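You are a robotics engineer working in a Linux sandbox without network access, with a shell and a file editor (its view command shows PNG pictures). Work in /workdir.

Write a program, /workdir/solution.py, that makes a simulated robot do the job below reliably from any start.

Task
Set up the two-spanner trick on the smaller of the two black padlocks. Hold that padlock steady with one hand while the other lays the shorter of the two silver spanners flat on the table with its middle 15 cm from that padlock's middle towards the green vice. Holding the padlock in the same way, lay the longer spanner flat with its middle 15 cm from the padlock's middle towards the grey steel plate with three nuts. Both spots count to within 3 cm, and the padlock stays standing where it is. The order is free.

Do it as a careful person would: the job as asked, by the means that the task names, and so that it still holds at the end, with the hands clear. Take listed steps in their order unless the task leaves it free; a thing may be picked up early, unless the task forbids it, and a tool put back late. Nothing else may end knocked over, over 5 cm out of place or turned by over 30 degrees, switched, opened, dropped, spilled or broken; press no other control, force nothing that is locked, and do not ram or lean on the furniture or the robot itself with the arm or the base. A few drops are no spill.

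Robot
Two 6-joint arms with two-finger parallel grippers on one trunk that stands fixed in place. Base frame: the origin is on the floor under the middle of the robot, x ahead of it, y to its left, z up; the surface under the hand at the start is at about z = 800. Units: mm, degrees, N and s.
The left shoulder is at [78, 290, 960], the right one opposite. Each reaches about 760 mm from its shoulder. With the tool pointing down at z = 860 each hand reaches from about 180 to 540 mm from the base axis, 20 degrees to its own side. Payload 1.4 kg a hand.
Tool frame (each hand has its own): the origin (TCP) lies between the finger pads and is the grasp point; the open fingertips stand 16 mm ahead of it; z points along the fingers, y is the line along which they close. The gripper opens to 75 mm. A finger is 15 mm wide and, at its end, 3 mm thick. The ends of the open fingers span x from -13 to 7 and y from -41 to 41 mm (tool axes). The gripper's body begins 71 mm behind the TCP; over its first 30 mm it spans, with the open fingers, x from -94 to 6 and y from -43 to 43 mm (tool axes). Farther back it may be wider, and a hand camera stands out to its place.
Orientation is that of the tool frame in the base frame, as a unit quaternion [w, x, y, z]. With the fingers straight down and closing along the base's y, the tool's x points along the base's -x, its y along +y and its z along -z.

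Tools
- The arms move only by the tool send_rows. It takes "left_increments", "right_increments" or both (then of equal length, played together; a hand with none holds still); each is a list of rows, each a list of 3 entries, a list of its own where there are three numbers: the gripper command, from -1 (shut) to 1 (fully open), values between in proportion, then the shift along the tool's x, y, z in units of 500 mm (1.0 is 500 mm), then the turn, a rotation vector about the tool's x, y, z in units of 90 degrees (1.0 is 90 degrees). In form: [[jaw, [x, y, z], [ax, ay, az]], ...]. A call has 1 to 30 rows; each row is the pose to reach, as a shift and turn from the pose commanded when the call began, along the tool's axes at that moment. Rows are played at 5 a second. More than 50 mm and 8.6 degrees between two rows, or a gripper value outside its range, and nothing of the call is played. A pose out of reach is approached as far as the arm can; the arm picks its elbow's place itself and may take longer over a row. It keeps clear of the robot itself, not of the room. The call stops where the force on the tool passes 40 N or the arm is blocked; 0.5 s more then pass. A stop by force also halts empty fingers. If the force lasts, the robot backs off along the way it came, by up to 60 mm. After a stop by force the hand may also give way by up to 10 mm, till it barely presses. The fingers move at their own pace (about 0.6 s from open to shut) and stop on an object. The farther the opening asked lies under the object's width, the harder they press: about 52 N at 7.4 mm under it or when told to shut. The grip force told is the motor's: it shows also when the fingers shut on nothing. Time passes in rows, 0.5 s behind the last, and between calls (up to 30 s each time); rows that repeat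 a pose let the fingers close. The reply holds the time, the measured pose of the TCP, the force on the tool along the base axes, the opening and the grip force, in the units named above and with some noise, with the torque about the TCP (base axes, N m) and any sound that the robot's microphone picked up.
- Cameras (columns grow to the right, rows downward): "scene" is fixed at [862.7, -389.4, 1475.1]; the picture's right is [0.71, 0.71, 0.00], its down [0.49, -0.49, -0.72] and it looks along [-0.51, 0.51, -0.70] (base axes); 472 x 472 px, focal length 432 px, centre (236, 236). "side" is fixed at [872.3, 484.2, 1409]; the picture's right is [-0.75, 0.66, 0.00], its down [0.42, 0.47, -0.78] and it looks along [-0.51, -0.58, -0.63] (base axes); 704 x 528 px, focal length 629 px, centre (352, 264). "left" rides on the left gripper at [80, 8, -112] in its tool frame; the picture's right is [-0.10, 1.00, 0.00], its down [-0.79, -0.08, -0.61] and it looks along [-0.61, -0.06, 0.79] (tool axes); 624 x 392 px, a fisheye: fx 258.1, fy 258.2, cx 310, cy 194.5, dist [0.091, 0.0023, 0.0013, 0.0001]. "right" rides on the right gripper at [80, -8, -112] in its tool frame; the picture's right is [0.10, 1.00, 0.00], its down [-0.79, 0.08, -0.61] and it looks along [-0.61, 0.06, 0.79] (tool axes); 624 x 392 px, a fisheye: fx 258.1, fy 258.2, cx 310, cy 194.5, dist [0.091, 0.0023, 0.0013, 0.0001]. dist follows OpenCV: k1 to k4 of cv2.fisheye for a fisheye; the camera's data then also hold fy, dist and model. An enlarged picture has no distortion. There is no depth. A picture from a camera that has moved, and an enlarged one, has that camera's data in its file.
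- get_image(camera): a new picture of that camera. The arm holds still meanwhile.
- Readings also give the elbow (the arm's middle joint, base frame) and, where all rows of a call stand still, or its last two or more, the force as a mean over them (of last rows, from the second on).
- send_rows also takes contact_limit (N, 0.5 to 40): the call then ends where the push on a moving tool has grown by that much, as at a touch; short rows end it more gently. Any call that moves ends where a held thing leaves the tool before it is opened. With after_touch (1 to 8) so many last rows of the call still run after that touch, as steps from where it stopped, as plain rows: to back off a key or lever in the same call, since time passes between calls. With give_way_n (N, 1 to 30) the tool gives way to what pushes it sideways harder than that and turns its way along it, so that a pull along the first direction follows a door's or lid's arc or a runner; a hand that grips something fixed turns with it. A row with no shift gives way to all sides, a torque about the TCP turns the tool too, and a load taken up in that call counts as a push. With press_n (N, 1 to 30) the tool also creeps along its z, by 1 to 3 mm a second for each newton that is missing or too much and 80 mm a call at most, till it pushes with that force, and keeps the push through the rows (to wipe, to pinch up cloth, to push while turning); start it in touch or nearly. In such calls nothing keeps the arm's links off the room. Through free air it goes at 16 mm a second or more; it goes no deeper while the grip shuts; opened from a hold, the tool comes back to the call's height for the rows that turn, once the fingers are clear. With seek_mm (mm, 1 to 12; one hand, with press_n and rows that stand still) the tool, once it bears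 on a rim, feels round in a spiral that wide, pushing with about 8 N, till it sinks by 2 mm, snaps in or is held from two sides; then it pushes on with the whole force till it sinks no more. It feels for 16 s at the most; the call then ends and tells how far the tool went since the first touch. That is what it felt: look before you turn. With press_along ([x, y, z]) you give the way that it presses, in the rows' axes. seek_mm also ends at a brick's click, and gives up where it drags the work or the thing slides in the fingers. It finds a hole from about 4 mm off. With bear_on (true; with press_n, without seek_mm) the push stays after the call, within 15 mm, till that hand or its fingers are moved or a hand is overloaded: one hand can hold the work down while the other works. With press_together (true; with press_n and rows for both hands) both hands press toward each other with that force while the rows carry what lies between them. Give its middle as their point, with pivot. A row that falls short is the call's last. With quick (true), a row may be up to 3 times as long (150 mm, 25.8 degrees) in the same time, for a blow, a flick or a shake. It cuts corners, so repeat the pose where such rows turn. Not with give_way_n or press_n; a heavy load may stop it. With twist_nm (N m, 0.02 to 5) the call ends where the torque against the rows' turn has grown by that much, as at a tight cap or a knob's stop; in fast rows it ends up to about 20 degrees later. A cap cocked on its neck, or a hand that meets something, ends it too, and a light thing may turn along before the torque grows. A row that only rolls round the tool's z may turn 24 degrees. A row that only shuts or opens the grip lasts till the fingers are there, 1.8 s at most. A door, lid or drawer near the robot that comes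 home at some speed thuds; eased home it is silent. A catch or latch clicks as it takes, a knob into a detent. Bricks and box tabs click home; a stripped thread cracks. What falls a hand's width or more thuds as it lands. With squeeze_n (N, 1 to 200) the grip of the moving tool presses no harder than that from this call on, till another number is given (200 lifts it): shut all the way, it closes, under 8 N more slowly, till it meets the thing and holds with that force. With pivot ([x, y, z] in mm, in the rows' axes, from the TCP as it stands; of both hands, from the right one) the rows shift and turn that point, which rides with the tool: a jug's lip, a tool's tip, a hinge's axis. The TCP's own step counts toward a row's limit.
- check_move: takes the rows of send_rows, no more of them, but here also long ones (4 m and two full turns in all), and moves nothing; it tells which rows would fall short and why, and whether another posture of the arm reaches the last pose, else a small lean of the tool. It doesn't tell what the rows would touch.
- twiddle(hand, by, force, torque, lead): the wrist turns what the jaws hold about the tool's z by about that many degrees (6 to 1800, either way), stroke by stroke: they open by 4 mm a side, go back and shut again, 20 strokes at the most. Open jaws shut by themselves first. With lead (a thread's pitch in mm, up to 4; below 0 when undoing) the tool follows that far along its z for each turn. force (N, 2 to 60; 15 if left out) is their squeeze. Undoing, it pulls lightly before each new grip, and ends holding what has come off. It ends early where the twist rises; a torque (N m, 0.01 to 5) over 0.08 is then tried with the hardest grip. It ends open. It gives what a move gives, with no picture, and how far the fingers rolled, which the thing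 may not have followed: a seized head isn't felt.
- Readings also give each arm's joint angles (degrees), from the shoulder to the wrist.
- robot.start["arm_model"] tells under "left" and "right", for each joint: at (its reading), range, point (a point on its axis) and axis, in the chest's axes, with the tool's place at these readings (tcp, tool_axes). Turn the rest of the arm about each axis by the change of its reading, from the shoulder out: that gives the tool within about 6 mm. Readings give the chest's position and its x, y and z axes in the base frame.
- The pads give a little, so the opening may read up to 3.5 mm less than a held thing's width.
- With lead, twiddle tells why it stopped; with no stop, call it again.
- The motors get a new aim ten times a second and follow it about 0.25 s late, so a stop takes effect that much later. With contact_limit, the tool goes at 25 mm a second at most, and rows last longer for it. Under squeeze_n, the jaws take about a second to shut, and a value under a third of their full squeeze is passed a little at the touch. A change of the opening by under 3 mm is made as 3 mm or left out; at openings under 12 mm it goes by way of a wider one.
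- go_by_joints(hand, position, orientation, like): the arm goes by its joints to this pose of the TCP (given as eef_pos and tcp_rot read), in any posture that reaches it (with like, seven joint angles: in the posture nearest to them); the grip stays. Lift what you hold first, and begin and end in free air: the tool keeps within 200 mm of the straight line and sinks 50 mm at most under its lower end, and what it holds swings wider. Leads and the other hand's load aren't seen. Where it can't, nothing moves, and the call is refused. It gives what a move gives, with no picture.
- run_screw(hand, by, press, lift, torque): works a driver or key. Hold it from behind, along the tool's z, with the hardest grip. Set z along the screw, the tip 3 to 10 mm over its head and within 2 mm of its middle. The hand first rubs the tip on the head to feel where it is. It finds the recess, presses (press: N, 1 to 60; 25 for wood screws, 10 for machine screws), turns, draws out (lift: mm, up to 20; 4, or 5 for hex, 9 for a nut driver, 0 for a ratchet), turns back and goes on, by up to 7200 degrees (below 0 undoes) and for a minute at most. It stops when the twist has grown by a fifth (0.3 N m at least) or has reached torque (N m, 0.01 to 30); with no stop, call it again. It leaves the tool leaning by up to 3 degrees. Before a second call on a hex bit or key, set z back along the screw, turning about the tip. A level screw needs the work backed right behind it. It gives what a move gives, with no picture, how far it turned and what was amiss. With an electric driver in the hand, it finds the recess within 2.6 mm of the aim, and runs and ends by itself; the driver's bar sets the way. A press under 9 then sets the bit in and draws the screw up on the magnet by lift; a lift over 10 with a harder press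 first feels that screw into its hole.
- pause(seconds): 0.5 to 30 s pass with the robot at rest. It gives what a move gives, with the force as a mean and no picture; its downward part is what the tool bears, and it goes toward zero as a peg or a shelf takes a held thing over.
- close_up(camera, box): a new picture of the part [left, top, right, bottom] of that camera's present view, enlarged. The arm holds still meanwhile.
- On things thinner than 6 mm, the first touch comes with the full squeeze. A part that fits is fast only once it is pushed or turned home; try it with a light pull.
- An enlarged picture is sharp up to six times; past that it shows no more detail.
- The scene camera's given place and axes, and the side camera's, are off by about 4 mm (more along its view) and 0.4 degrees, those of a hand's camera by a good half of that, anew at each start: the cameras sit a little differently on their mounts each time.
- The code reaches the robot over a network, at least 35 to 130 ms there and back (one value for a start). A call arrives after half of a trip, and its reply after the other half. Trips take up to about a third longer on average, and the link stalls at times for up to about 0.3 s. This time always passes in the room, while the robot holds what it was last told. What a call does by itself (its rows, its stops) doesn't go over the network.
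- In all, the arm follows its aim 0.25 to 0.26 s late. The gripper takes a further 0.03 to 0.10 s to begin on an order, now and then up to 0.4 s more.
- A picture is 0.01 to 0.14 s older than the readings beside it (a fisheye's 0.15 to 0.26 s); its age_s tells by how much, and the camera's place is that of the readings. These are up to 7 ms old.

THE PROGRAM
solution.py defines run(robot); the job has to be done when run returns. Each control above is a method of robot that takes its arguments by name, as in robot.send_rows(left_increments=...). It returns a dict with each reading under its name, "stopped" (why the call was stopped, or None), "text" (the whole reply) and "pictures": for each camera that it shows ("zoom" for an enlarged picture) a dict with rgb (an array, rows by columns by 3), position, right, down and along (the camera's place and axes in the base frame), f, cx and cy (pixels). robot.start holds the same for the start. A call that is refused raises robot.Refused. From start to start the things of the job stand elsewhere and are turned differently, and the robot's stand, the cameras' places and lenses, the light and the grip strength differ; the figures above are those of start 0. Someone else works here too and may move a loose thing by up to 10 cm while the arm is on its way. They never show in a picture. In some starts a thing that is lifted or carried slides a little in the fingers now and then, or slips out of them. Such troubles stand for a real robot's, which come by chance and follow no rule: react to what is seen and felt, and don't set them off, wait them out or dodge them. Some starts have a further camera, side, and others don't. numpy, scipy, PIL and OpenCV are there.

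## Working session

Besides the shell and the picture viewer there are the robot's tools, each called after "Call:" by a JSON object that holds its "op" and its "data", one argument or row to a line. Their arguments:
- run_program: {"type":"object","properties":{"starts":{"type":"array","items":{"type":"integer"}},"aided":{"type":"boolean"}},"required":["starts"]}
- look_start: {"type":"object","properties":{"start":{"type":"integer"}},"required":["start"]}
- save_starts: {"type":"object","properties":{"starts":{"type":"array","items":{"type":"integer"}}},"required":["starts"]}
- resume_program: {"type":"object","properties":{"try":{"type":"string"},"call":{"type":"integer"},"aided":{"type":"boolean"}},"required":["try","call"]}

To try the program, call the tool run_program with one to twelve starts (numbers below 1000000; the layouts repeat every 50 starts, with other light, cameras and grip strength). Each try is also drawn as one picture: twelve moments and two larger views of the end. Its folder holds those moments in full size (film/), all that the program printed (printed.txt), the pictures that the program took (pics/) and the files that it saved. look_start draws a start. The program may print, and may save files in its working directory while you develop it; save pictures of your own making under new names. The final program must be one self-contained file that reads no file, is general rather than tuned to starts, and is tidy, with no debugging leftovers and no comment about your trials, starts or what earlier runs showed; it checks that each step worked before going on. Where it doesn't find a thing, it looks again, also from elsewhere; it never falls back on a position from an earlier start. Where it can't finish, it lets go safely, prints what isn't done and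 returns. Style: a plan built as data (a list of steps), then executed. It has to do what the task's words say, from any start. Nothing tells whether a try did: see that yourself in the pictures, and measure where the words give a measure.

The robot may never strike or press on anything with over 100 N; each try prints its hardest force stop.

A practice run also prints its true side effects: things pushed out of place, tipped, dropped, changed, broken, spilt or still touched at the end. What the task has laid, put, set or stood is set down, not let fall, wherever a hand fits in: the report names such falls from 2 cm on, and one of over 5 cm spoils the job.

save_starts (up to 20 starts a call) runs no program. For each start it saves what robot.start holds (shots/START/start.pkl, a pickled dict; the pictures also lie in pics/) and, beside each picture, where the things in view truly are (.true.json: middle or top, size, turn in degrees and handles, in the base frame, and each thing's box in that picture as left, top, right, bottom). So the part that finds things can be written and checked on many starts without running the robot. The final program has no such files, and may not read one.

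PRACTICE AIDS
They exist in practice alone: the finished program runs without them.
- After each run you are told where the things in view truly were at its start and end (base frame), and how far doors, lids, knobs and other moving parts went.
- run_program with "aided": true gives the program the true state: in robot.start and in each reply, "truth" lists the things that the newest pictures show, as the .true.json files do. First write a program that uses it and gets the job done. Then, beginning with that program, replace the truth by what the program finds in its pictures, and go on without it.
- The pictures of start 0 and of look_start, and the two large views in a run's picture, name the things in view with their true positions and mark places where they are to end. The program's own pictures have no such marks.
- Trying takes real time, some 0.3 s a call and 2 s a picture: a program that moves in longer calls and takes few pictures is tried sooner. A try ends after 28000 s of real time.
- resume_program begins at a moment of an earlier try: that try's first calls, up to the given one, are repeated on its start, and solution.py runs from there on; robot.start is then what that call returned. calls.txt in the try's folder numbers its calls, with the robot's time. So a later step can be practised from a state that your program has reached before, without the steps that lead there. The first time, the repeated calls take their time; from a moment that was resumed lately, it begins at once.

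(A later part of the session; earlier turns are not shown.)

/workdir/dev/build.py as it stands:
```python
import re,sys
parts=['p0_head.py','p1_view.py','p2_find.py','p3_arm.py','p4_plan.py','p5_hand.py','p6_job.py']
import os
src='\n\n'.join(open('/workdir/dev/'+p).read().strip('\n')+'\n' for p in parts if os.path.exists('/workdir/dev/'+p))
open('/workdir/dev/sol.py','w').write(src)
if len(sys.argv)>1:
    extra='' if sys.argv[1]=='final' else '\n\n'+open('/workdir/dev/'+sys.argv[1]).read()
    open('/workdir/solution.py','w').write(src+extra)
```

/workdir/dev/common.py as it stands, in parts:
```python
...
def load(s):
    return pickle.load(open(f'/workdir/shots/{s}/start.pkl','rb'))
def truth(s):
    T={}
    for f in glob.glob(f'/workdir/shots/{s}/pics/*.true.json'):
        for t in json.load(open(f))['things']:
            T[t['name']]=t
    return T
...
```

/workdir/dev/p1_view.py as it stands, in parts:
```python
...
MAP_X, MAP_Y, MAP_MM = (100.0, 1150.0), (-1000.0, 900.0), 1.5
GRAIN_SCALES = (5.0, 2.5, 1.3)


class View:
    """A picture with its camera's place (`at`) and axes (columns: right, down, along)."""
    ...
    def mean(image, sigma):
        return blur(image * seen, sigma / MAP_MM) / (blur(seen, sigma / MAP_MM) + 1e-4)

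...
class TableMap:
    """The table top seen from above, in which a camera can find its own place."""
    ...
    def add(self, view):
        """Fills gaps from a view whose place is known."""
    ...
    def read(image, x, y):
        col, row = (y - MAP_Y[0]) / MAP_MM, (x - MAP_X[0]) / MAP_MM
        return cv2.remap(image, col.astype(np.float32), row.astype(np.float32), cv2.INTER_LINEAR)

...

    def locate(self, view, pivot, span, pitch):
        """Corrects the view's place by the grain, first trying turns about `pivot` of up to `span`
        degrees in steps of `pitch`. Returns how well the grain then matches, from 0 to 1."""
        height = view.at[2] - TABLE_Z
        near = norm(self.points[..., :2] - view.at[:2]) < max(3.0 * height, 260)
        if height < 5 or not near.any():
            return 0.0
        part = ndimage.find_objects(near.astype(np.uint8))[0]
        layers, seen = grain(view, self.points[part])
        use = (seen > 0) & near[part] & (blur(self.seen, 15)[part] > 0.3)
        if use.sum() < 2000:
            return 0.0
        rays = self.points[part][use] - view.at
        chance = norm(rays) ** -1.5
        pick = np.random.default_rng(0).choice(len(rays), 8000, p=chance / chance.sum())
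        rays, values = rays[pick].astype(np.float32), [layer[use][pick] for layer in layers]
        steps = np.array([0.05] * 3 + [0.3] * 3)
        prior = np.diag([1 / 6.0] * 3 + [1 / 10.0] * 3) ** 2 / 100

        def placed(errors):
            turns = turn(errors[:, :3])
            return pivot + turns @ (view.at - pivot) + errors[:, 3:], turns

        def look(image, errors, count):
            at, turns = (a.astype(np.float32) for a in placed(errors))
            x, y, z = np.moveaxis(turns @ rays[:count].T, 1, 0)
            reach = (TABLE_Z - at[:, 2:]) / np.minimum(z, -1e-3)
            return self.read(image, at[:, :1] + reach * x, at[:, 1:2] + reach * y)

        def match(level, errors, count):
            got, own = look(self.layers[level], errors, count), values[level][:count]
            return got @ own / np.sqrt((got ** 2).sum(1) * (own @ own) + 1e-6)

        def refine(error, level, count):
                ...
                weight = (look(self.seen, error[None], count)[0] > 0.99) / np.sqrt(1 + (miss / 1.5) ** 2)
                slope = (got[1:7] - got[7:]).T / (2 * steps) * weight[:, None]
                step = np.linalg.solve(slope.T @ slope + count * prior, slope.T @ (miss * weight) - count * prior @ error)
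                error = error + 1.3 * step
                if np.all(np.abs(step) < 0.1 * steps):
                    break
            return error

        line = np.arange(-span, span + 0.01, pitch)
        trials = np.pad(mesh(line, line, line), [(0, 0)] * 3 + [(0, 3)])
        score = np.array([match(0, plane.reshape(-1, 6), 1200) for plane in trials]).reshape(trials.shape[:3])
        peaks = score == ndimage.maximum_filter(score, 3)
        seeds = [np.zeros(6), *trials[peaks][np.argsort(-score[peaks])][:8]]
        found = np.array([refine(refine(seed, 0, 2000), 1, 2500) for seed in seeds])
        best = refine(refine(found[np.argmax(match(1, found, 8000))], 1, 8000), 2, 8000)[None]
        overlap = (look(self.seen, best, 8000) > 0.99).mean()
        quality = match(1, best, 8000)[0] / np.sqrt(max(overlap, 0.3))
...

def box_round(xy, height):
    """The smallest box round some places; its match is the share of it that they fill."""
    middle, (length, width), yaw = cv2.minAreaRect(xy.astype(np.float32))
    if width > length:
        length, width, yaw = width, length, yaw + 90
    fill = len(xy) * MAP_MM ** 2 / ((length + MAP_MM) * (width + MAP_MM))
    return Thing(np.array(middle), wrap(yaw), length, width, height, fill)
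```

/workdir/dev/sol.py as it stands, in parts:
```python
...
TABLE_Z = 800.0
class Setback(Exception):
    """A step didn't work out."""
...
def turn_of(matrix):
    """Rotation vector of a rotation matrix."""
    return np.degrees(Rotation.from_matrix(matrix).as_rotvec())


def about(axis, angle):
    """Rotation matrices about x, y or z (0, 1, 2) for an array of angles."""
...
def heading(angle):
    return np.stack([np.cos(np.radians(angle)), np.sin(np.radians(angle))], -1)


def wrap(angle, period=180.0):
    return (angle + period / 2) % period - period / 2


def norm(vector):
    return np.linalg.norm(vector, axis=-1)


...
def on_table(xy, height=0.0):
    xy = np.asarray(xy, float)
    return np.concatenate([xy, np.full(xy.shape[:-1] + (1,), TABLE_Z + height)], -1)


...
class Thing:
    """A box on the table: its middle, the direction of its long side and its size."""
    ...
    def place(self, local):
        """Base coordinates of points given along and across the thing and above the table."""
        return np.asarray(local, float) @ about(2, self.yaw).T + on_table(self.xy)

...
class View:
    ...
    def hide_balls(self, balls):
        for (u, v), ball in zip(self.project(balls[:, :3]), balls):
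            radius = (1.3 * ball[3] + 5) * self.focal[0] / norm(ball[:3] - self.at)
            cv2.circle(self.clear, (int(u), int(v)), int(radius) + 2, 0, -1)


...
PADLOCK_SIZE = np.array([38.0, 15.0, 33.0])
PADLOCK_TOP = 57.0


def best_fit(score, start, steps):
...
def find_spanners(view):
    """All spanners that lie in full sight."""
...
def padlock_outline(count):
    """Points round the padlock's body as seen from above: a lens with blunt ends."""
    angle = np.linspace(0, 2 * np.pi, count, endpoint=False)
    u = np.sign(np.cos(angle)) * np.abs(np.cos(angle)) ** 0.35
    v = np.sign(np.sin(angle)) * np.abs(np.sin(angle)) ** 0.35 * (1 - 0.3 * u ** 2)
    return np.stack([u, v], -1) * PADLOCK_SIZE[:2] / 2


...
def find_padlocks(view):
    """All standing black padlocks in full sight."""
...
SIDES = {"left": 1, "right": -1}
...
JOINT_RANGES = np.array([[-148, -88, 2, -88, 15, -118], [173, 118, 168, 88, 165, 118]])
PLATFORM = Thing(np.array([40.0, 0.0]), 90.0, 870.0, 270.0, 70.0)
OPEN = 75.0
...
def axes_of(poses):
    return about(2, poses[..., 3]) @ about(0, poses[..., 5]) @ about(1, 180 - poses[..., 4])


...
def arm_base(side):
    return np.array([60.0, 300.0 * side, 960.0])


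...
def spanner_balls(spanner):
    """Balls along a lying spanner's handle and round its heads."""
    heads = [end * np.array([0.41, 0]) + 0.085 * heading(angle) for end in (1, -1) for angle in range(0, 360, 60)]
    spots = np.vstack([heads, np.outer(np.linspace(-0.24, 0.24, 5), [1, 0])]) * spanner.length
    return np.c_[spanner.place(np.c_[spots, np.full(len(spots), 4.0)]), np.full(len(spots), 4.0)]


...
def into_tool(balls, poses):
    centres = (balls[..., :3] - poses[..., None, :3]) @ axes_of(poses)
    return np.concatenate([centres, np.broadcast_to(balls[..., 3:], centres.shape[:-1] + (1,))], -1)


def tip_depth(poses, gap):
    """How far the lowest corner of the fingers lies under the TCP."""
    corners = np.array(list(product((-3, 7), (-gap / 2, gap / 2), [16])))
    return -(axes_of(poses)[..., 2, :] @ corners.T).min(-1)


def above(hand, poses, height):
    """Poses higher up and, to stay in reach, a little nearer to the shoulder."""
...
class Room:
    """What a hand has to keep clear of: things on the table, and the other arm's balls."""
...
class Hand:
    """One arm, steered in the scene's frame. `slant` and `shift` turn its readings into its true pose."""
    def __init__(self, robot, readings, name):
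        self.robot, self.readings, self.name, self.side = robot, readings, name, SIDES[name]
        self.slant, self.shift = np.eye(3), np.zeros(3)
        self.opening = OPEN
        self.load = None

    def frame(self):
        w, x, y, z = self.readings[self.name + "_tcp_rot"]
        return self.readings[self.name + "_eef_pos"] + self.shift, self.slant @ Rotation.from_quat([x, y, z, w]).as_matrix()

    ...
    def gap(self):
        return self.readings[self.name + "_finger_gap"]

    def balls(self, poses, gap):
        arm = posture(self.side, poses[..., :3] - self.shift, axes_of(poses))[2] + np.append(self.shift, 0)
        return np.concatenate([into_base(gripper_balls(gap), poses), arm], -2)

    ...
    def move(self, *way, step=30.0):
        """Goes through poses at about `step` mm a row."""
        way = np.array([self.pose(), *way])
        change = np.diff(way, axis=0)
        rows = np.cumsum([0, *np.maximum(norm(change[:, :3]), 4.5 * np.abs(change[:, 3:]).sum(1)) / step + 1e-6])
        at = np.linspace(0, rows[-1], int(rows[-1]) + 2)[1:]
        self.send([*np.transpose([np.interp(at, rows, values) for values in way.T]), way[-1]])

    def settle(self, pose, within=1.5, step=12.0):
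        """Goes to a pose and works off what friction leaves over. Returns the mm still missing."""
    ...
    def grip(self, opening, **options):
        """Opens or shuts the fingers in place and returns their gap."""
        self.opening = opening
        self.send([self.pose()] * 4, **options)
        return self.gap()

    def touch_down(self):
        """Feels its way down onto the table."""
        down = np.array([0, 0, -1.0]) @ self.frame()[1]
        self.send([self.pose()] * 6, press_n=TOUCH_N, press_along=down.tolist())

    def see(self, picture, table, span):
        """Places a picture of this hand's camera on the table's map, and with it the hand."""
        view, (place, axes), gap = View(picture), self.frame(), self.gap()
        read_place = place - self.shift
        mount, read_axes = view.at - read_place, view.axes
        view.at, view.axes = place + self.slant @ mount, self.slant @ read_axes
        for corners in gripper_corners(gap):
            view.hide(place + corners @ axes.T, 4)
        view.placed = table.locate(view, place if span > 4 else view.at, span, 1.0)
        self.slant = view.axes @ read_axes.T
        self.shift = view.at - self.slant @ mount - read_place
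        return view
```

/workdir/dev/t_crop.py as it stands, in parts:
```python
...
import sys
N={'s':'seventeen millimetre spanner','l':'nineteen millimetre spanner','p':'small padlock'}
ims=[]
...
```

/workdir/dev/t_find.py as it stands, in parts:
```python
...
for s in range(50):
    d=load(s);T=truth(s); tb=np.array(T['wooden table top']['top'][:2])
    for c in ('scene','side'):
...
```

View /workdir/dev/o.jpg

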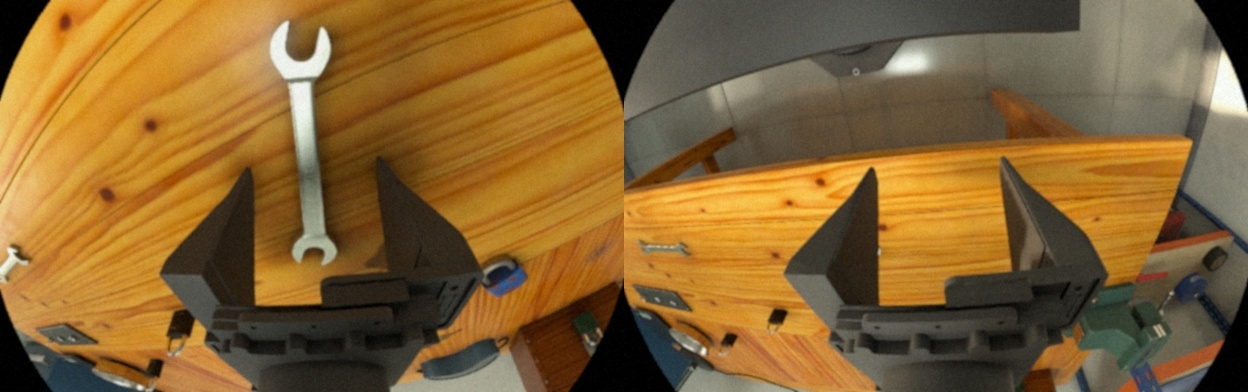

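```bash
cd /workdir/dev && python3 - <<'E'
s=open('p1_view.py').read()
a=s.index("    def locate(self"); b=s.index("        height = view.at[2] - TABLE_Z\n")
s=s[:a]+'''    def locate(self, view, pivot, doubt):
        """Corrects the view's place by the grain, trying shifts and turns about `pivot` of some
        `doubt` degrees. Returns how well the grain matches, from 0 to 1; a poor match changes nothing."""
'''+s[b:]
s=s.replace("        pick = np.random.default_rng(0).choice(","        random = np.random.default_rng(0)\n        pick = random.choice(")
a=s.index("        line = np.arange(-span"); b=s.index("def box_round")
s=s[:a]+'''        for wider in (1, 1, 1.5, 1.5, 2, 2):
            trials = wider * random.normal(0, [doubt, doubt, doubt, 6, 6, 3], (3000, 6))
            score = np.concatenate([match(0, batch, 1000) for batch in np.split(trials, 10)])
            seeds = [np.zeros(6), *trials[np.argsort(-score)[:7]]]
            found = np.array([refine(refine(seed, 0, 1500), 1, 2000) for seed in seeds])
            best = refine(refine(found[np.argmax(match(1, found, 8000))], 1, 8000), 2, 8000)[None]
            overlap = (look(self.seen, best, 8000) > 0.99).mean()
            quality = float(match(1, best, 8000)[0] / np.sqrt(max(overlap, 0.3)))
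            if quality > GOOD_MATCH:
                at, turns = placed(best)
                view.at, view.axes = at[0], turns[0] @ view.axes
                break
        return quality


'''+s[b:]
s=s.replace("GRAIN_SCALES = (5.0, 2.5, 1.3)\n","GRAIN_SCALES = (5.0, 2.5, 1.3)\nGOOD_MATCH = 0.65\n")
open('p1_view.py','w').write(s)
s=open('p5_hand.py').read()
s=s.replace("def see(self, picture, table, span):","def see(self, picture, table):").replace("view.placed = table.locate(view, place if span > 4 else view.at, span, 1.0)","view.placed = table.locate(view, place, 1.0 if self.placed else 3.0)\n        self.placed |= view.placed > GOOD_MATCH")
s=s.replace("        self.opening = OPEN\n","        self.placed = False\n        self.opening = OPEN\n",1)
open('p5_hand.py','w').write(s)
s=open('p3_arm.py').read()
s=s.replace("np.array([40.0, 0.0]), 90.0, 870.0, 270.0","np.array([36.0, 0.0]), 90.0, 870.0, 270.0")
open('p3_arm.py','w').write(s)
E
python3 build.py; cat > t_loc.py <<'E'
from common import load
from sol import *
import pickle,time,sys
np.set_printoptions(precision=1,suppress=True,linewidth=170)
L=pickle.load(open('/workdir/runs/008_start13/log.pkl','rb'))
rd=dict(L[0][2]); H={n:Hand(None,rd,n) for n in SIDES}; table=TableMap(View(rd['pictures']['scene']))
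for i,(n,kw,r) in enumerate(L):
    rd.update(r)
    for c,p in r.get('pictures',{}).items():
        if c in H:
            t=time.time(); v=H[c].see(p,table); print(i,c,round(v.placed,2),turn_of(H[c].slant),H[c].shift,round(time.time()-t,2))
            if i<15: table.add(v)
Q=[];t=time.time()
for s in range(50):
    rd=load(s); table=TableMap(View(rd['pictures']['scene']))
    for c in SIDES:
        h=Hand(None,rd,c); v=h.see(rd['pictures'][c],table); Q.append(v.placed)
        if v.placed<0.82: print(s,c,v.placed,turn_of(h.slant),h.shift)
print(min(Q),np.mean(Q),(time.time()-t)/100)
E
python3 t_loc.py
```

```text
0 right 0.89 [ 0.9  1.1 -1.2] [ 4.  -4.8  3.2] 0.54
0 left 0.84 [-3.1 -2.5  3.2] [ -3.1 -14.9   1.7] 0.44
6 left 0.9 [-2.3 -4.1  2.7] [-1.1 -8.6  4.6] 0.49
8 left 0.83 [-1.4 -4.3  3.2] [ 2.9 -7.6  0. ] 0.38
10 right 0.92 [ 1.8  0.8 -0.1] [ 1.4 -3.   2.7] 0.38
12 right 0.9 [ 1.8  0.5 -0.8] [ 3.5 -2.   3. ] 0.34
15 left 0.91 [-2.1 -2.8  3.7] [-1.8 -6.2  2.5] 0.25
21 left 0.91 [-2.1 -2.8  3.6] [-1.6 -5.9  2.6] 0.22
23 left 0.91 [-2.1 -2.8  3.7] [-1.7 -6.2  3. ] 0.21
28 left 0.92 [-2.1 -2.8  3.6] [-1.9 -7.1  2.1] 0.21
33 left 0.86 [-3.6 -7.9  3.3] [ 14.6 -17.7  25.3] 0.61
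45 left 0.75 [-1.3 -2.   3.7] [-11.  -15.5   1.8] 1.01
47 left 0.22 [-1.3 -2.   3.7] [-11.  -15.5   1.8] 1.41
49 right 0.95 [ 2.   0.6 -0.9] [ 2.3 -5.6  5.1] 0.2
55 right 0.9 [ 2.   0.6 -1.1] [ 1.8 -7.2  5.1] 0.19
57 right 0.9 [ 2.   0.7 -1.1] [ 1.3 -7.   5.5] 0.18
62 right 0.91 [ 2.   0.6 -1.1] [ 2.3 -6.3  4.6] 0.17
67 right 0.91 [ 1.3  1.4 -0.3] [  2.7 -10.4   1.6] 0.2
76 right 0.88 [ 1.3  1.4 -0.3] [  2.2 -10.2   1.1] 0.21
78 right 0.89 [ 1.7  0.6 -0.8] [ 2.8 -3.   2.8] 0.37
0.8279438027530808 0.9367351729106762 0.587917549610138
```

```bash
cd /workdir/dev && cat > t_l.py <<'E'
import pickle,sys,numpy as np,cv2
L=pickle.load(open('/workdir/runs/008_start13/log.pkl','rb'))
ims=[]
for i in (8,47,33):
    p=list(L[i][2]['pictures'].values())[0]; print(i,p['position'],p['along'],p['right'],p['age_s'],L[i][2].get('text')); ims.append(p['rgb'])
    r=L[i-1][2]; print(r['time_s'],r['left_eef_pos'],r['left_joint angles'],[l for l in r['text'].split('\n') if not l.startswith(('left_','right_','chest','time'))])
cv2.imwrite('o.jpg',np.hstack(ims[:3])[:,:,::-1])
E
python3 t_l.py
```

```text
8 [ 213.6  318.3 1115.1] [ 0.6207 -0.0642 -0.7814] [0.1486 0.9882 0.0368] 0.197 taken
9.7 [295.6, 310.1, 1003.7] [-0.4, 0.7, 0.0, 98.4, 79.8, 92.0, -3.4] ["left joints allow a turn about the tool's z of: [120.0, -130.0]"]
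47 [ 215.7  314.8 1119.8] [ 0.6282 -0.0766 -0.7744] [0.1504 0.9883 0.0242] 0.19 taken
64.9 [297.0, 304.6, 1007.5] [0.3, 0.9, 0.0, 97.2, 80.5, 91.3, -2.9] ["left joints allow a turn about the tool's z of: [120.0, -130.0]"]
33 [447.  200.4 931.8] [ 0.399  -0.3443 -0.8498] [ 0.6357  0.7718 -0.0142] 0.199 taken
45.4 [499.4, 155.9, 816.4] [19.9, 77.6, 0.0, 18.3, 89.6, 91.3, -13.9] ['left hand out of reach, approached as far as the arm can: row 3 (row 3: joint 4 at its end (1 is at the shoulder); short by 5.0 mm and 3.0 degrees)', "left joints allow a turn about the tool's z of: [100.0, -130.0]"]
```

View /workdir/dev/o.jpg

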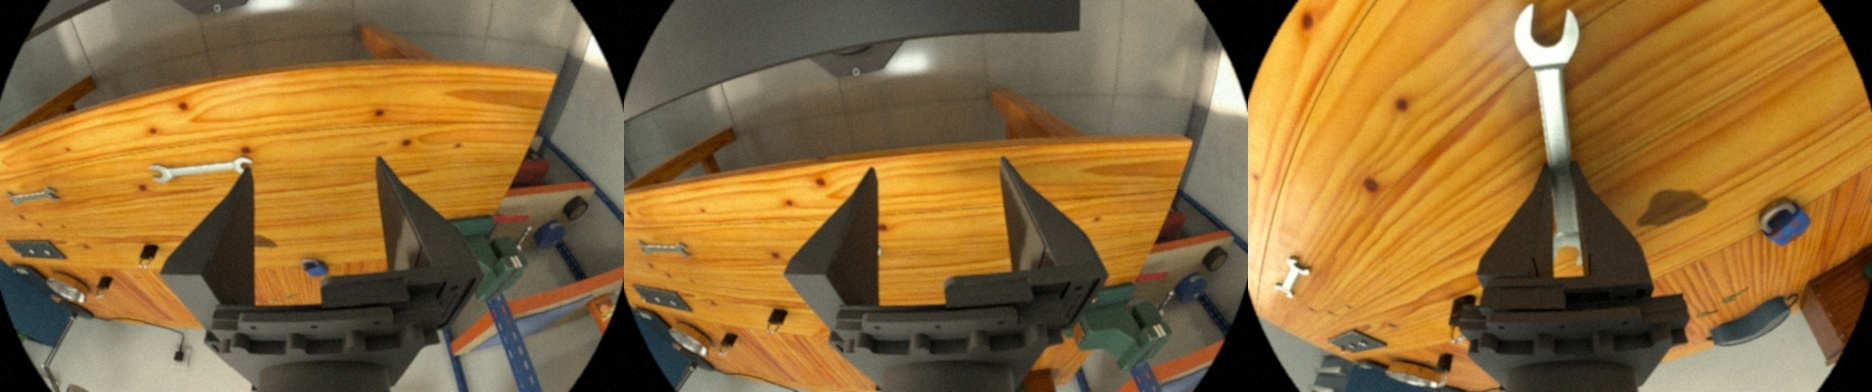

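```bash
cd /workdir/dev && cat > p4_plan.py <<'E'
# Choosing grips and routes

HOVER = 70.0
CARRY = 16.0
PICK_GAP = 36.0


def search(cost, middle, spread, count=240, rounds=8):
    """The cheapest parameters found by drawing ever closer round the best ones."""
    random = np.random.default_rng(0)
    best, spread = np.array(middle, float), np.array(spread, float)
    for _ in range(rounds):
        trials = np.vstack([best, random.normal(middle, spread, (count, len(best)))])
        elite = trials[np.argsort(cost(trials))[:count // 10]]
        best, middle, spread = elite[0], elite.mean(0), 0.7 * elite.std(0) + 0.3 * spread
    return best


def crowding(margins):
    """A cost that grows as margins shrink under 25 mm, and steeply under 0."""
    return (np.maximum(1 - margins / 25, 0) ** 2 + np.maximum(1 - margins / 4, 0) + 3 * (margins < 0)).sum(-1)


def choose(options, what):
    """Searches each option, a (judge, middle, spread), and returns the cheapest outcome that keeps
    all margins. A judge gives the margins, own cost and outcome of each set of parameters."""
    found = []
    for judge, middle, spread in options:
        def cost(trials):
            margins, extra, _ = judge(trials)
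            return crowding(margins) + extra

        best = search(cost, middle, spread)[None]
        margins, _, outcome = judge(best)
        if margins.min() >= 0:
            found.append((cost(best)[0], outcome[0]))
    if not found:
        raise Setback(f"there is no clear way to {what}")
    return min(found, key=lambda pair: pair[0])


def bite(poses, spots):
    """How far within a finger's outline the best of some spots lies."""
    x, _, z = np.moveaxis((spots - poses[..., None, :3]) @ axes_of(poses), -1, 0)
    return np.min([7 - x, 16 - z, (x - z + 19) / np.sqrt(2)], 0).max(-1)


def plan_pinch(room, padlock):
    """The cost and pose of a pinch on the padlock: best across the ends of its body, else across
    its faces, and where the body is out of reach, on the near leg of its shackle."""
    hand, bearing = room.hand, room.hand.bearing(padlock.xy)
    body = padlock_outline(72) @ about(2, padlock.yaw)[:2, :2].T
    ends, faces = (bearing + wrap(padlock.yaw + more - bearing) for more in (90, 0))
    leg = padlock.xy - SHACKLE_RADIUS * heading(faces)

    def option(middle, outline, heights, square, skew, reluctance):
        def judge(x):
            yaw, ahead, height = x[:, 0], x[:, 3:4], x[:, 4]
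            poses = np.c_[middle + ahead * heading(yaw), TABLE_Z + height, x[:, :3]]
            widest = outline[np.argmax(heading(yaw + 90) @ outline.T, 1)]
            lines = [on_table(middle + end * widest)[:, None] + np.outer(np.linspace(*heights, 8), [0, 0, 1]) for end in (1, -1)]
            margins = np.c_[room.margins(poses, OPEN), room.margins(above(hand, poses, HOVER), OPEN)[:, :3] + 4,
                            4 * (np.minimum(*(bite(poses, line) for line in lines)) - 2),
                            3 * (height - tip_depth(poses, 2 * norm(outline).max()) - heights[0] + 3),
                            2 * (skew - abs(yaw - square))]
            extra = ((yaw - bearing) / 80) ** 2 + ((yaw - square) / skew) ** 2 + ((x[:, 1] - 25) / 60) ** 2 + (x[:, 2] / 8) ** 2
            return margins, extra + reluctance, poses

        return judge, [square, 35, 0, 0, np.mean(heights) + 8], [skew / 2, 20, 4, 6, 7]

    return choose([option(padlock.xy, body, (8, 29), ends, 35, 0), option(padlock.xy, body, (8, 29), faces, 12, 3),
                   option(leg, 3 * heading(np.arange(0, 360, 10)), (38, 48), bearing, 45, 6)], "hold the padlock")


def swung(poses, centre, spot, yaw):
    """Poses turned to `yaw` about an upright axis through `centre`, which is taken to `spot`."""
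    lever = about(2, yaw - poses[..., 3])[..., :2, :2] @ (poses[..., :2] - centre)[..., None]
    return np.concatenate([spot + lever[..., 0], poses[..., 2:3], np.asarray(yaw)[..., None], poses[..., 4:]], -1)


def lifted(poses, height=CARRY):
    return poses + [0, 0, height, 0, 0, 0]


def plan_grasp(pick_room, lay_room, spanner, spot):
    """The cost of a grip on the spanner's handle, and its poses for picking it up and for laying it
    on the spot. Both have the same tilt and lean, so that the spanner stays level."""
    hand = pick_room.hand
    bearing = hand.bearing(spot)

    def option(yaw):
        def judge(x):
            along, tilt, lean, last_yaw, aside = x[:, 0], x[:, 1], x[:, 2], x[:, 3], x[:, 4:]
            pick = np.c_[np.zeros((len(x), 3)), np.full(len(x), yaw), tilt, lean]
            pick[:, :2] = spanner.xy + along[:, None] * heading(yaw) - (axes_of(pick) @ [2, 0, 13])[:, :2]
            pick[:, 2] = TABLE_Z + tip_depth(pick, PICK_GAP)
            lay = swung(pick, spanner.xy, spot + aside, last_yaw)
            load = into_tool(spanner_balls(spanner), pick)
            margins = [np.min([room.margins(poses, PICK_GAP, load), room.margins(lifted(poses), PICK_GAP, load),
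                               room.margins(above(hand, poses, HOVER), OPEN) + 4], 0)
                       for room, poses in ((pick_room, pick), (lay_room, lay))]
            limits = [0.22 * spanner.length - abs(along), 42 - tilt, tilt + 25, 2 * (16 - abs(lean)), 3 * (12 - norm(aside))]
            extra = (along / 25) ** 2 + ((tilt - 10) / 40) ** 2 + (lean / 6) ** 2 + ((last_yaw - yaw) / 150) ** 2 + (norm(aside) / 7) ** 2
            return np.c_[margins[0], margins[1], 4 * np.transpose(limits)], extra, np.stack([pick, lay], 1)

        return judge, [0, 15, 0, bearing, 0, 0], [12, 15, 5, 40, 3, 3]

    first = hand.bearing(spanner.xy) + wrap(spanner.yaw - hand.bearing(spanner.xy))
    return choose([option(first), option(first - 180 * np.sign(first - hand.bearing(spanner.xy)))], "take and lay the spanner")


def plan_route(room, start, goal, load=None):
    """Poses from start to goal, bent round what is in the way. With a load they stay level."""
    share = np.linspace(0, 1, 21)[:, None]
    gap = OPEN if load is None else 16.0
    allowed = np.minimum(room.margins(np.array([start, goal]), gap, load).min(0) - 1, 0)

    def ways(bends):
        arch, wave = bends[:, None, :6].copy(), bends[:, None, 6:]
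        arch[..., 2] = abs(arch[..., 2])
        return start + share * (goal - start) + np.sin(np.pi * share) * arch + np.sin(2 * np.pi * share) * wave

    def cost(bends):
        crowd = crowding(room.margins(ways(bends), gap, load) - allowed)
        return crowd.mean(1) + 0.3 * crowd.max(1) + (bends ** 2).sum(1) / 150 ** 2

    spread = [60, 60, 40, 25, 10, 0, 25, 25, 0, 15, 0, 0] if load is None else [60, 60, 0, 35, 0, 0, 30, 30, 0, 20, 0, 0]
    way = ways(np.zeros((1, 12)))[0]
    if room.margins(way, gap, load).min() < 15:
        way = ways(search(cost, np.zeros(12), spread, 100, 6)[None])[0]
    if np.any(room.margins(way, gap, load) < allowed):
        raise Setback(f"the {room.hand.name} hand has no clear route")
    return way[1:]
E
python3 - <<'E'
s=open('/workdir/dev/p2_find.py').read()
s=s.replace("PADLOCK_TOP = 57.0\n","PADLOCK_TOP = 57.0\nSHACKLE_RADIUS = 12.5\n").replace("* 12.5","* SHACKLE_RADIUS")
open('/workdir/dev/p2_find.py','w').write(s)
s=open('/workdir/dev/p5_hand.py').read()
s=s.replace('''    def balls(self, poses, gap):''','''    def bearing(self, xy):
        """The direction from the shoulder to a place."""
        x, y = xy - (arm_base(self.side) + self.shift)[:2]
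        return np.degrees(np.arctan2(y, x))

    def balls(self, poses, gap):''')
open('/workdir/dev/p5_hand.py','w').write(s)
E
cat > p6_job.py <<'E'
# The job

ERRANDS = {"short spanner": "vice", "long spanner": "plate"}
SPOT_DISTANCE = 150.0
CLOSE_ENOUGH = 18.0
PINCH_N = 12
ROUNDS = 9
REST = (290, 300, 1010, 0, 5, 0)
LOOKOUTS = [REST, (390, 300, 1060, 5, 25, 0), (380, 190, 1040, -20, 15, 0), (300, 400, 1040, -15, 10, 0), (330, 400, 1080, 25, 30, 0)]


def size_pair(sightings):
    """The smaller and the larger of two like things, each from its best sighting."""
    ranked = sorted(sightings, key=lambda thing: -thing.match)
    for other in ranked[1:]:
        if norm(other.xy - ranked[0].xy) > 25 and abs(np.log(other.length / ranked[0].length)) > 0.08:
            return sorted((ranked[0], other), key=lambda thing: thing.length)
    return []


class Job:
    def __init__(self, robot):
        self.robot = robot
        self.readings = dict(robot.start)
        self.hands = [Hand(robot, self.readings, name) for name in SIDES]
        self.table = TableMap(View(robot.start["pictures"]["scene"]))
        self.things, self.clutter, self.laid = {}, [], set()
        self.pinch_gap = self.pick_pose = self.lay_offset = None
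        for hand in self.hands:
            self.table.add(hand.see(robot.start["pictures"][hand.name], self.table))

    def other(self, hand):
        return self.hands[1 - self.hands.index(hand)]

    def room(self, hand, *ignored, other_arm=None):
        things = [thing for name, thing in self.things.items() if name not in ignored] + self.clutter
        return Room(hand, things, self.other(hand).body() if other_arm is None else other_arm)

    def spot(self, name):
        middle = self.things["padlock"].xy
        towards = self.things[ERRANDS[name]].xy - middle
        return middle + SPOT_DISTANCE * towards / norm(towards)

    def unfinished(self):
        return [name for name in ERRANDS if name not in self.laid or norm(self.things[name].xy - self.spot(name)) > CLOSE_ENOUGH]

    # Looking

    def look(self, hand):
        for _ in range(2):
            self.readings.update(self.robot.pause(seconds=0.5))
            view = hand.see(self.robot.get_image(camera=hand.name)["pictures"][hand.name], self.table)
            if view.placed > GOOD_MATCH:
                break
        view.hide_balls(self.other(hand).body())
        return view

    def overview(self):
        view = View(self.robot.get_image(camera="scene")["pictures"]["scene"])
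        for hand in self.hands:
            view.hide_balls(hand.body())
        return view

    def survey(self):
        """Looks from one place after another until all things are found, and ends at rest."""
        spanners, padlocks, views = [], [], []
        for lookout in LOOKOUTS:
            for hand in self.hands:
                self.travel(hand, hand.mirrored(lookout))
            new = [view for view in map(self.look, self.hands) if view.placed > GOOD_MATCH] + [self.overview()]
            for view in new:
                self.table.add(view)
                spanners += find_spanners(view)
                padlocks += find_padlocks(view)
                for name, find in (("vice", find_vice), ("plate", find_plate)):
                    thing = name not in self.things and find(view)
                    if thing:
                        self.things[name] = thing
            views += new
            found = dict([*zip(ERRANDS, size_pair(spanners)), *zip(["padlock"], size_pair(padlocks))])
            missing = [name for name in ("padlock", *ERRANDS) if name not in found]
            missing += [name for name in ERRANDS.values() if name not in self.things]
            if not missing:
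                break
        self.things.update(found)
        self.clutter = find_clutter(views, self.things.values())
        for hand in self.hands:
            self.rest(hand)
        if missing:
            raise Setback("not found: " + ", ".join(missing))

    def approach(self, hand, name, plan):
        """Brings the hand over the first pose that `plan` gives, looks at the thing from there and
        plans anew, until both stay as they are. Returns that plan."""
        fit, find = (fit_padlock, find_padlocks) if name == "padlock" else (fit_spanner, find_spanners)
        poses = plan()
        for _ in range(4):
            self.travel(hand, above(hand, poses[0], HOVER))
            view, before = self.look(hand), self.things[name]
            thing = fit(view, before)
            if thing.match < 0.5:
                alike = [other for other in find(view) + find(self.overview()) if norm(other.xy - before.xy) < 150
                         and abs(np.log(other.length / before.length)) < 0.1]
                if not alike:
                    raise Setback(f"the {name} is no longer where it was")
                thing = replace(before, xy=alike[0].xy, yaw=alike[0].yaw)
            self.things[name] = thing
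            poses = plan()
            if norm(thing.xy - before.xy) < 12 and norm(above(hand, poses[0], HOVER) - hand.pose()) < 35:
                return poses
        raise Setback(f"the {name} could not be pinned down")

    # Steps

    def travel(self, hand, goal):
        if norm(goal - hand.pose()) > 12:
            hand.move(*plan_route(self.room(hand), hand.pose(), goal))
            hand.settle(goal, within=8)

    def rest(self, hand):
        self.travel(hand, hand.mirrored(REST))

    def hold(self, hand):
        pose, = self.approach(hand, "padlock", lambda: [plan_pinch(self.room(hand, "padlock"), self.things["padlock"])[1]])
        hand.settle(above(hand, pose, 25), within=4)
        if hand.settle(pose) > 6:
            raise Setback("the hand didn't get to the padlock")
        self.pinch_gap = hand.grip(0, squeeze_n=PINCH_N)
        if not 2.5 < self.pinch_gap < self.things["padlock"].length + 5:
            raise Setback("the fingers didn't close on the padlock")

    def take(self, hand, name, holder_arm):
        def plan():
            return plan_grasp(self.room(hand, name), self.room(hand, name, other_arm=holder_arm), self.things[name], self.spot(name))[1]

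        pick, lay = self.approach(hand, name, plan)
        spanner = self.things[name]
        self.laid.discard(name)
        hand.opening = PICK_GAP
        hand.settle(above(hand, pick, 25), within=4)
        hand.settle(lifted(pick, 5), within=2.5)
        hand.touch_down()
        if not 0.05 < hand.grip(0, squeeze_n=200) / spanner.length < 0.11:
            raise Setback(f"the fingers didn't close on the {name}'s handle")
        hand.load = into_tool(spanner_balls(spanner), pick)
        self.lay_offset = lay - np.pad(self.spot(name), (0, 4))

    def carry(self, hand, name):
        goal, gap = lifted(self.lay_offset + np.pad(self.spot(name), (0, 4))), hand.gap()
        start = np.array([*hand.pose()[:2], goal[2], *hand.pose()[3:]])
        way = plan_route(self.room(hand, name), start, goal, hand.load)
        hand.settle(start, within=4)
        hand.move(*way, step=20)
        if abs(hand.gap() - gap) > 4:
            raise Setback(f"the {name} slipped")

    def lay(self, hand, name):
        self.look(hand)
        hand.settle(lifted(self.lay_offset + np.pad(self.spot(name), (0, 4)), 7), within=3)
        if abs(self.other(hand).gap() - self.pinch_gap) > 3:
            raise Setback("the padlock got out of the fingers")
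        self.put_down(hand)
        self.things[name] = replace(self.things[name], xy=self.spot(name), yaw=self.lay_offset[3])
        self.laid.add(name)
        self.release(hand)

    def put_down(self, hand):
        hand.touch_down()
        hand.grip(PICK_GAP)
        hand.load = None

    def release(self, hand):
        """Opens the fingers and draws them up."""
        if hand.opening < PICK_GAP:
            hand.grip(OPEN)
        pose = hand.pose()
        if pose[2] < TABLE_Z + HOVER:
            hand.settle(above(hand, pose, HOVER), within=10)
        hand.opening = OPEN

    def let_go(self):
        """Sets down what is carried and frees both hands, whatever state they are in."""
        for hand in sorted(self.hands, key=lambda hand: hand.load is None):
            for action in ([self.put_down] if hand.load is not None else []) + [self.release, self.rest]:
                try:
                    action(hand)
                except (Setback, self.robot.Refused) as trouble:
                    print(trouble)

    def plan(self):
        """The steps that lay one more spanner. The padlock is held before the spanner is touched,
        unless the holding hand would be in the way; then the spanner waits over its spot for it."""
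        plans = []
        for name in self.unfinished():
            spanner, spot = self.things[name], self.spot(name)
            for layer in sorted(self.hands, key=lambda hand: -hand.side * (spot - self.things["padlock"].xy)[1]):
                holder = self.other(layer)
                for early in (False, True):
                    try:
                        holder_arm = holder.balls(plan_pinch(self.room(holder, "padlock"), self.things["padlock"])[1], self.things["padlock"].length)
                        lay_room = self.room(layer, name, other_arm=holder_arm)
                        pick_room = self.room(layer, name) if early else lay_room
                        cost, (pick, lay) = plan_grasp(pick_room, lay_room, spanner, spot)
                        plan_route(pick_room, lifted(pick), lifted(lay), into_tool(spanner_balls(spanner), pick))
                    except Setback:
                        continue
                    fetch = [(self.take, layer, name, holder_arm), (self.carry, layer, name)]
                    steps = fetch + [(self.hold, holder)] if early else [(self.hold, holder)] + fetch
                    steps += [(self.lay, layer, name), (self.rest, layer), (self.release, holder), (self.rest, holder)]
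                    plans.append((cost + 1.5 * early, steps))
                if plans:
                    return min(plans, key=lambda pair: pair[0])[1]
        raise Setback("there is no clear way to lay " + " or ".join("the " + name for name in self.unfinished()))


def run(robot):
    job = Job(robot)
    for rounds_left in range(ROUNDS, -1, -1):
        try:
            job.survey()
            if not job.unfinished():
                print("Both spanners lie on their spots.")
                return
            for action, *details in job.plan() if rounds_left else []:
                action(*details)
        except (Setback, robot.Refused) as trouble:
            print("Setback:", trouble)
            job.let_go()
    print("Not done: " + ", ".join(f"the {name} isn't laid on its spot" for name in job.unfinished()))
E
python3 - <<'E'
s=open('/workdir/dev/p5_hand.py').read()
s=s.replace('''    def bearing(self, xy):''','''    def mirrored(self, pose):
        """This hand's counterpart of a pose of the left hand."""
        return np.array(pose, float) * [1, self.side, 1, self.side, 1, self.side]

    def bearing(self, xy):''')
open('/workdir/dev/p5_hand.py','w').write(s)
E
cat > t_plan.py <<'E'
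from common import load,truth
import sol
from sol import *
import time,sys
np.set_printoptions(precision=0,suppress=True,linewidth=200)
def fake(s,slant=0):
    T=truth(s); tb=np.array(T['wooden table top']['top'][:2]); c=lambda n:np.array(T[n]['centre'][:2])
    j=Job.__new__(Job); j.readings={}; j.hands=[Hand(None,j.readings,n) for n in SIDES]; j.laid=set()
    for h in j.hands: put(h,h.mirrored(REST),75)
    j.things={'padlock':Thing(c('small padlock'),90,38,15,57),'short spanner':Thing(c('seventeen millimetre spanner'),90,176,35,8),'long spanner':Thing(c('nineteen millimetre spanner'),90,202,40,8),
      'vice':Thing(tb+[-55,690],0,200,200,140),'plate':Thing(tb+[-105,-440],90,262,82,30)}
    j.clutter=[Thing(tb+[38,-235],90,60,35,70),Thing(tb+[-25,392],0,80,50,50)]
    return j
def put(h,pose,gap):
    x,y,z,w=Rotation.from_matrix(h.slant.T@axes_of(pose)).as_quat(); h.readings.update({h.name+'_tcp_rot':[w,x,y,z],h.name+'_eef_pos':pose[:3]-h.shift,h.name+'_finger_gap':gap})
if __name__=='__main__':
  for s in (map(int,sys.argv[1:]) if len(sys.argv)>1 else range(50)):
    j=fake(s)
    for k in range(2):
        t=time.time()
        try: steps=j.plan()
        except Setback as e: print(s,'FAIL',e); break
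        early=steps[0][0].__name__=='take'; tk=[x for x in steps if x[0].__name__=='take'][0]; _,layer,name,arm=tk; holder=j.other(layer)
        hr=j.room(holder,'padlock'); c1,hp=plan_pinch(hr,j.things['padlock'])
        lr=j.room(layer,name,other_arm=arm); pr=j.room(layer,name) if early else lr
        c2,(pick,lay)=plan_grasp(pr,lr,j.things[name],j.spot(name)); load_=into_tool(spanner_balls(j.things[name]),pick)
        way=plan_route(pr,lifted(pick),lifted(lay),load_)
        print(s,name[0],layer.name[0],'E' if early else ' ','hold %.1f'%c1,hp[2:]-[800,0,0,0],hr.margins(hp,75)[[0,3,4]].clip(0,99),'| grasp %.1f'%c2,'off',round(norm(pick[:2]-j.things[name].xy)),pick[3:],round(lay[3]),pr.margins(pick,36,load_)[:4].clip(0,99),lr.margins(lay,36,load_)[:4].clip(0,99),pr.margins(way,16,load_).min(0)[:4].clip(0,99),'%.0fs'%(time.time()-t))
        j.things[name]=replace(j.things[name],xy=j.spot(name),yaw=lay[3]); j.laid.add(name)
E
python3 build.py && timeout 560 python3 t_plan.py 0 1 2 5 7 8 12 16 17 21 31 34 43 46
```

```text
0 s l   hold 1.1 [34. 12. 55.  1.] [12. 46. 11.] | grasp 0.6 off 9 [-90.  36.  -0.] -27 [93. 59. 77. 46.] [24. 90. 53. 46.] [21. 67. 41. 46.] 7s
0 l r   hold 0.2 [29. -6. 49. -0.] [25. 46. 25.] | grasp 0.7 off 11 [90. 36. -0.] 31 [99. 73. 99. 46.] [23. 88. 46. 46.] [20. 74. 41. 46.] 6s
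1 s l   hold 0.1 [31.  5. 25. -0.] [64. 46. 85.] | grasp 0.1 off 6 [-90.  23.  -0.] -90 [99. 87. 22. 46.] [41. 55. 29. 41.] [37. 50. 23. 39.] 7s
1 l r   hold 0.2 [34. -6. 26.  0.] [33. 22. 87.] | grasp 0.1 off 5 [90. 20.  0.] 82 [99. 89. 35. 46.] [68. 67. 22. 33.] [64. 61. 22. 33.] 7s
2 s l   hold 0.1 [31.  4. 25. -0.] [99. 46. 85.] | grasp 1.7 off 1 [-90.   9.  -6.] -34 [99. 41. 99.  4.] [32. 53. 27. 46.] [28. 47. 24. 26.] 6s
2 l r   hold 0.4 [ 31. -13.  30.  -2.] [24. 46. 72.] | grasp 0.8 off 16 [90. 36. -1.] 73 [99. 49. 14. 46.] [99. 66. 46. 22.] [99. 37. 22. 22.] 8s
5 s l   hold 0.1 [31.  6. 32. -0.] [25. 22. 70.] | grasp 0.4 off 1 [-90.  23.   0.] -22 [45. 37. 99. 19.] [26. 80. 25. 46.] [22. 37. 25. 29.] 6s
5 l r E hold 0.3 [30. -1. 41. -0.] [25. 20. 45.] | grasp 0.5 off 7 [90. 23.  0.] 72 [32. 51. 99. 12.] [27. 56. 23. 34.] [24. 31. 99. 16.] 9s
7 s l   hold 0.0 [31.  1. 25.  0.] [63. 46. 85.] | grasp 1.1 off 17 [-90.  38.  -0.] -38 [99. 84. 99. 46.] [17. 78. 49. 46.] [14. 73. 51. 46.] 8s
7 l r   hold 6.9 [ 55. -43.  61.   0.] [16. 46. 16.] | grasp 0.2 off 4 [-90.  21.  -0.] -42 [99. 77. 70. 46.] [27. 66. 44. 24.] [23. 60. 40. 22.] 10s
8 s l   hold 0.0 [32.  0. 25.  0.] [99. 46. 86.] | grasp 0.5 off 9 [-90.  35.  -0.] -58 [99. 96. 99. 46.] [25. 91. 42. 46.] [22. 86. 45. 46.] 7s
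8 l r   hold 6.8 [ 54. -63.  59.  -0.] [23. 46. 22.] | grasp 0.6 off 10 [ 90. -15.   0.] 72 [99. 15. 65. 46.] [40. 37. 36. 22.] [37. 23. 29. 22.] 9s
12 s l   hold 0.0 [32.  0. 25.  0.] [93. 46. 85.] | grasp 1.7 off 23 [-90.  39.  -0.] -41 [99. 51. 99. 46.] [12. 70. 55. 46.] [10. 64. 62. 46.] 7s
12 l r   hold 9.2 [ 57. -51.  68.   1.] [ 4. 26.  3.] | grasp 2.2 off 22 [90. 37. -2.] -14 [99. 24.  8. 46.] [99. 99. 76. 13.] [99. 34. 26. 13.] 8s
16 s l   hold 0.3 [31.  7. 25.  0.] [40. 35. 86.] | grasp 2.0 off 21 [ 90. -20.  -3.] 65 [99. 32. 10. 36.] [45. 36. 29. 38.] [41. 27. 10. 38.] 9s
16 l r   hold 0.1 [33. -5. 24.  0.] [99. 23. 89.] | grasp 0.1 off 5 [90. 19. -0.] 86 [99. 27. 99. 46.] [78. 76. 20. 32.] [74. 33. 20. 32.] 6s
17 s l   hold 0.2 [30.  6. 44.  0.] [24. 39. 36.] | grasp 1.8 off 10 [-90.  37.   5.] -35 [13. 31. 99. 26.] [20. 84. 38. 46.] [18. 40. 43. 34.] 9s
17 l r   hold 0.9 [ 34. -12.  55.  -1.] [15. 34. 14.] | grasp 1.8 off 23 [90. 38. -2.] 59 [20. 49.  8. 44.] [27. 85. 36. 42.] [24. 47. 15. 32.] 8s
21 s l   hold 0.3 [33.  9. 51.  0.] [22. 27. 22.] | grasp 0.7 off 11 [-90.  36.   0.] -25 [71. 23. 99. 46.] [24. 89. 49. 46.] [21. 34. 52. 46.] 5s
21 l r   hold 0.4 [34. -8. 52. -0.] [20. 20. 20.] | grasp 4.6 off 12 [90. 37. -9.] 60 [ 7. 53. 15. 16.] [29. 97. 34. 40.] [13. 54.  8. 28.] 10s
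31 s l   hold 2.1 [34. 14. 58.  2.] [ 5. 22.  5.] | grasp 1.4 off 18 [-90.  38.  -0.] -17 [99. 53. 99. 46.] [16. 76. 59. 46.] [13. 63. 60. 46.] 9s
31 l r   hold 1.2 [ 34. -10.  57.  -1.] [10. 36.  9.] | grasp 1.1 off 17 [90. 38. -1.] 21 [95. 72. 33. 46.] [18. 80. 52. 46.] [15. 72. 21. 41.] 8s
34 s l E hold 1.0 [33. 17. 52.  1.] [13. 16. 19.] | grasp 1.0 off 15 [-90.  37.   0.] -19 [52. 75. 99. 46.] [19. 82. 53. 46.] [17. 76. 99. 15.] 6s
34 l r   hold 0.8 [ 34. -10.  55.  -1.] [16. 46. 13.] | grasp 0.7 off 11 [90. 36. -0.] 26 [85. 54. 99. 46.] [24. 89. 48. 46.] [21. 63. 50. 46.] 6s
43 s l   hold 0.1 [31.  3. 29.  0.] [99. 20. 77.] | grasp 0.1 off 6 [-90.  24.   0.] -72 [99. 99. 85. 46.] [28. 69. 24. 46.] [24. 62. 24. 44.] 4s
43 l r E hold 0.4 [30. -5. 41. -0.] [24. 18. 46.] | grasp 0.4 off 0 [90. 13.  0.] 34 [99. 74. 99. 13.] [53. 69. 32. 46.] [49. 47. 99. 19.] 8s
46 s l   hold 0.0 [31.  1. 25.  0.] [70. 46. 86.] | grasp 0.8 off 14 [-90.  37.  -0.] -39 [99. 82. 99. 46.] [20. 83. 47. 46.] [17. 79. 54. 46.] 6s
46 l r   hold 6.9 [ 54. -44.  61.   0.] [16. 46. 16.] | grasp 0.1 off 2 [-90.  15.  -0.] -40 [99. 46. 99. 46.] [28. 58. 58. 24.] [25. 52. 57. 24.] 8s
```

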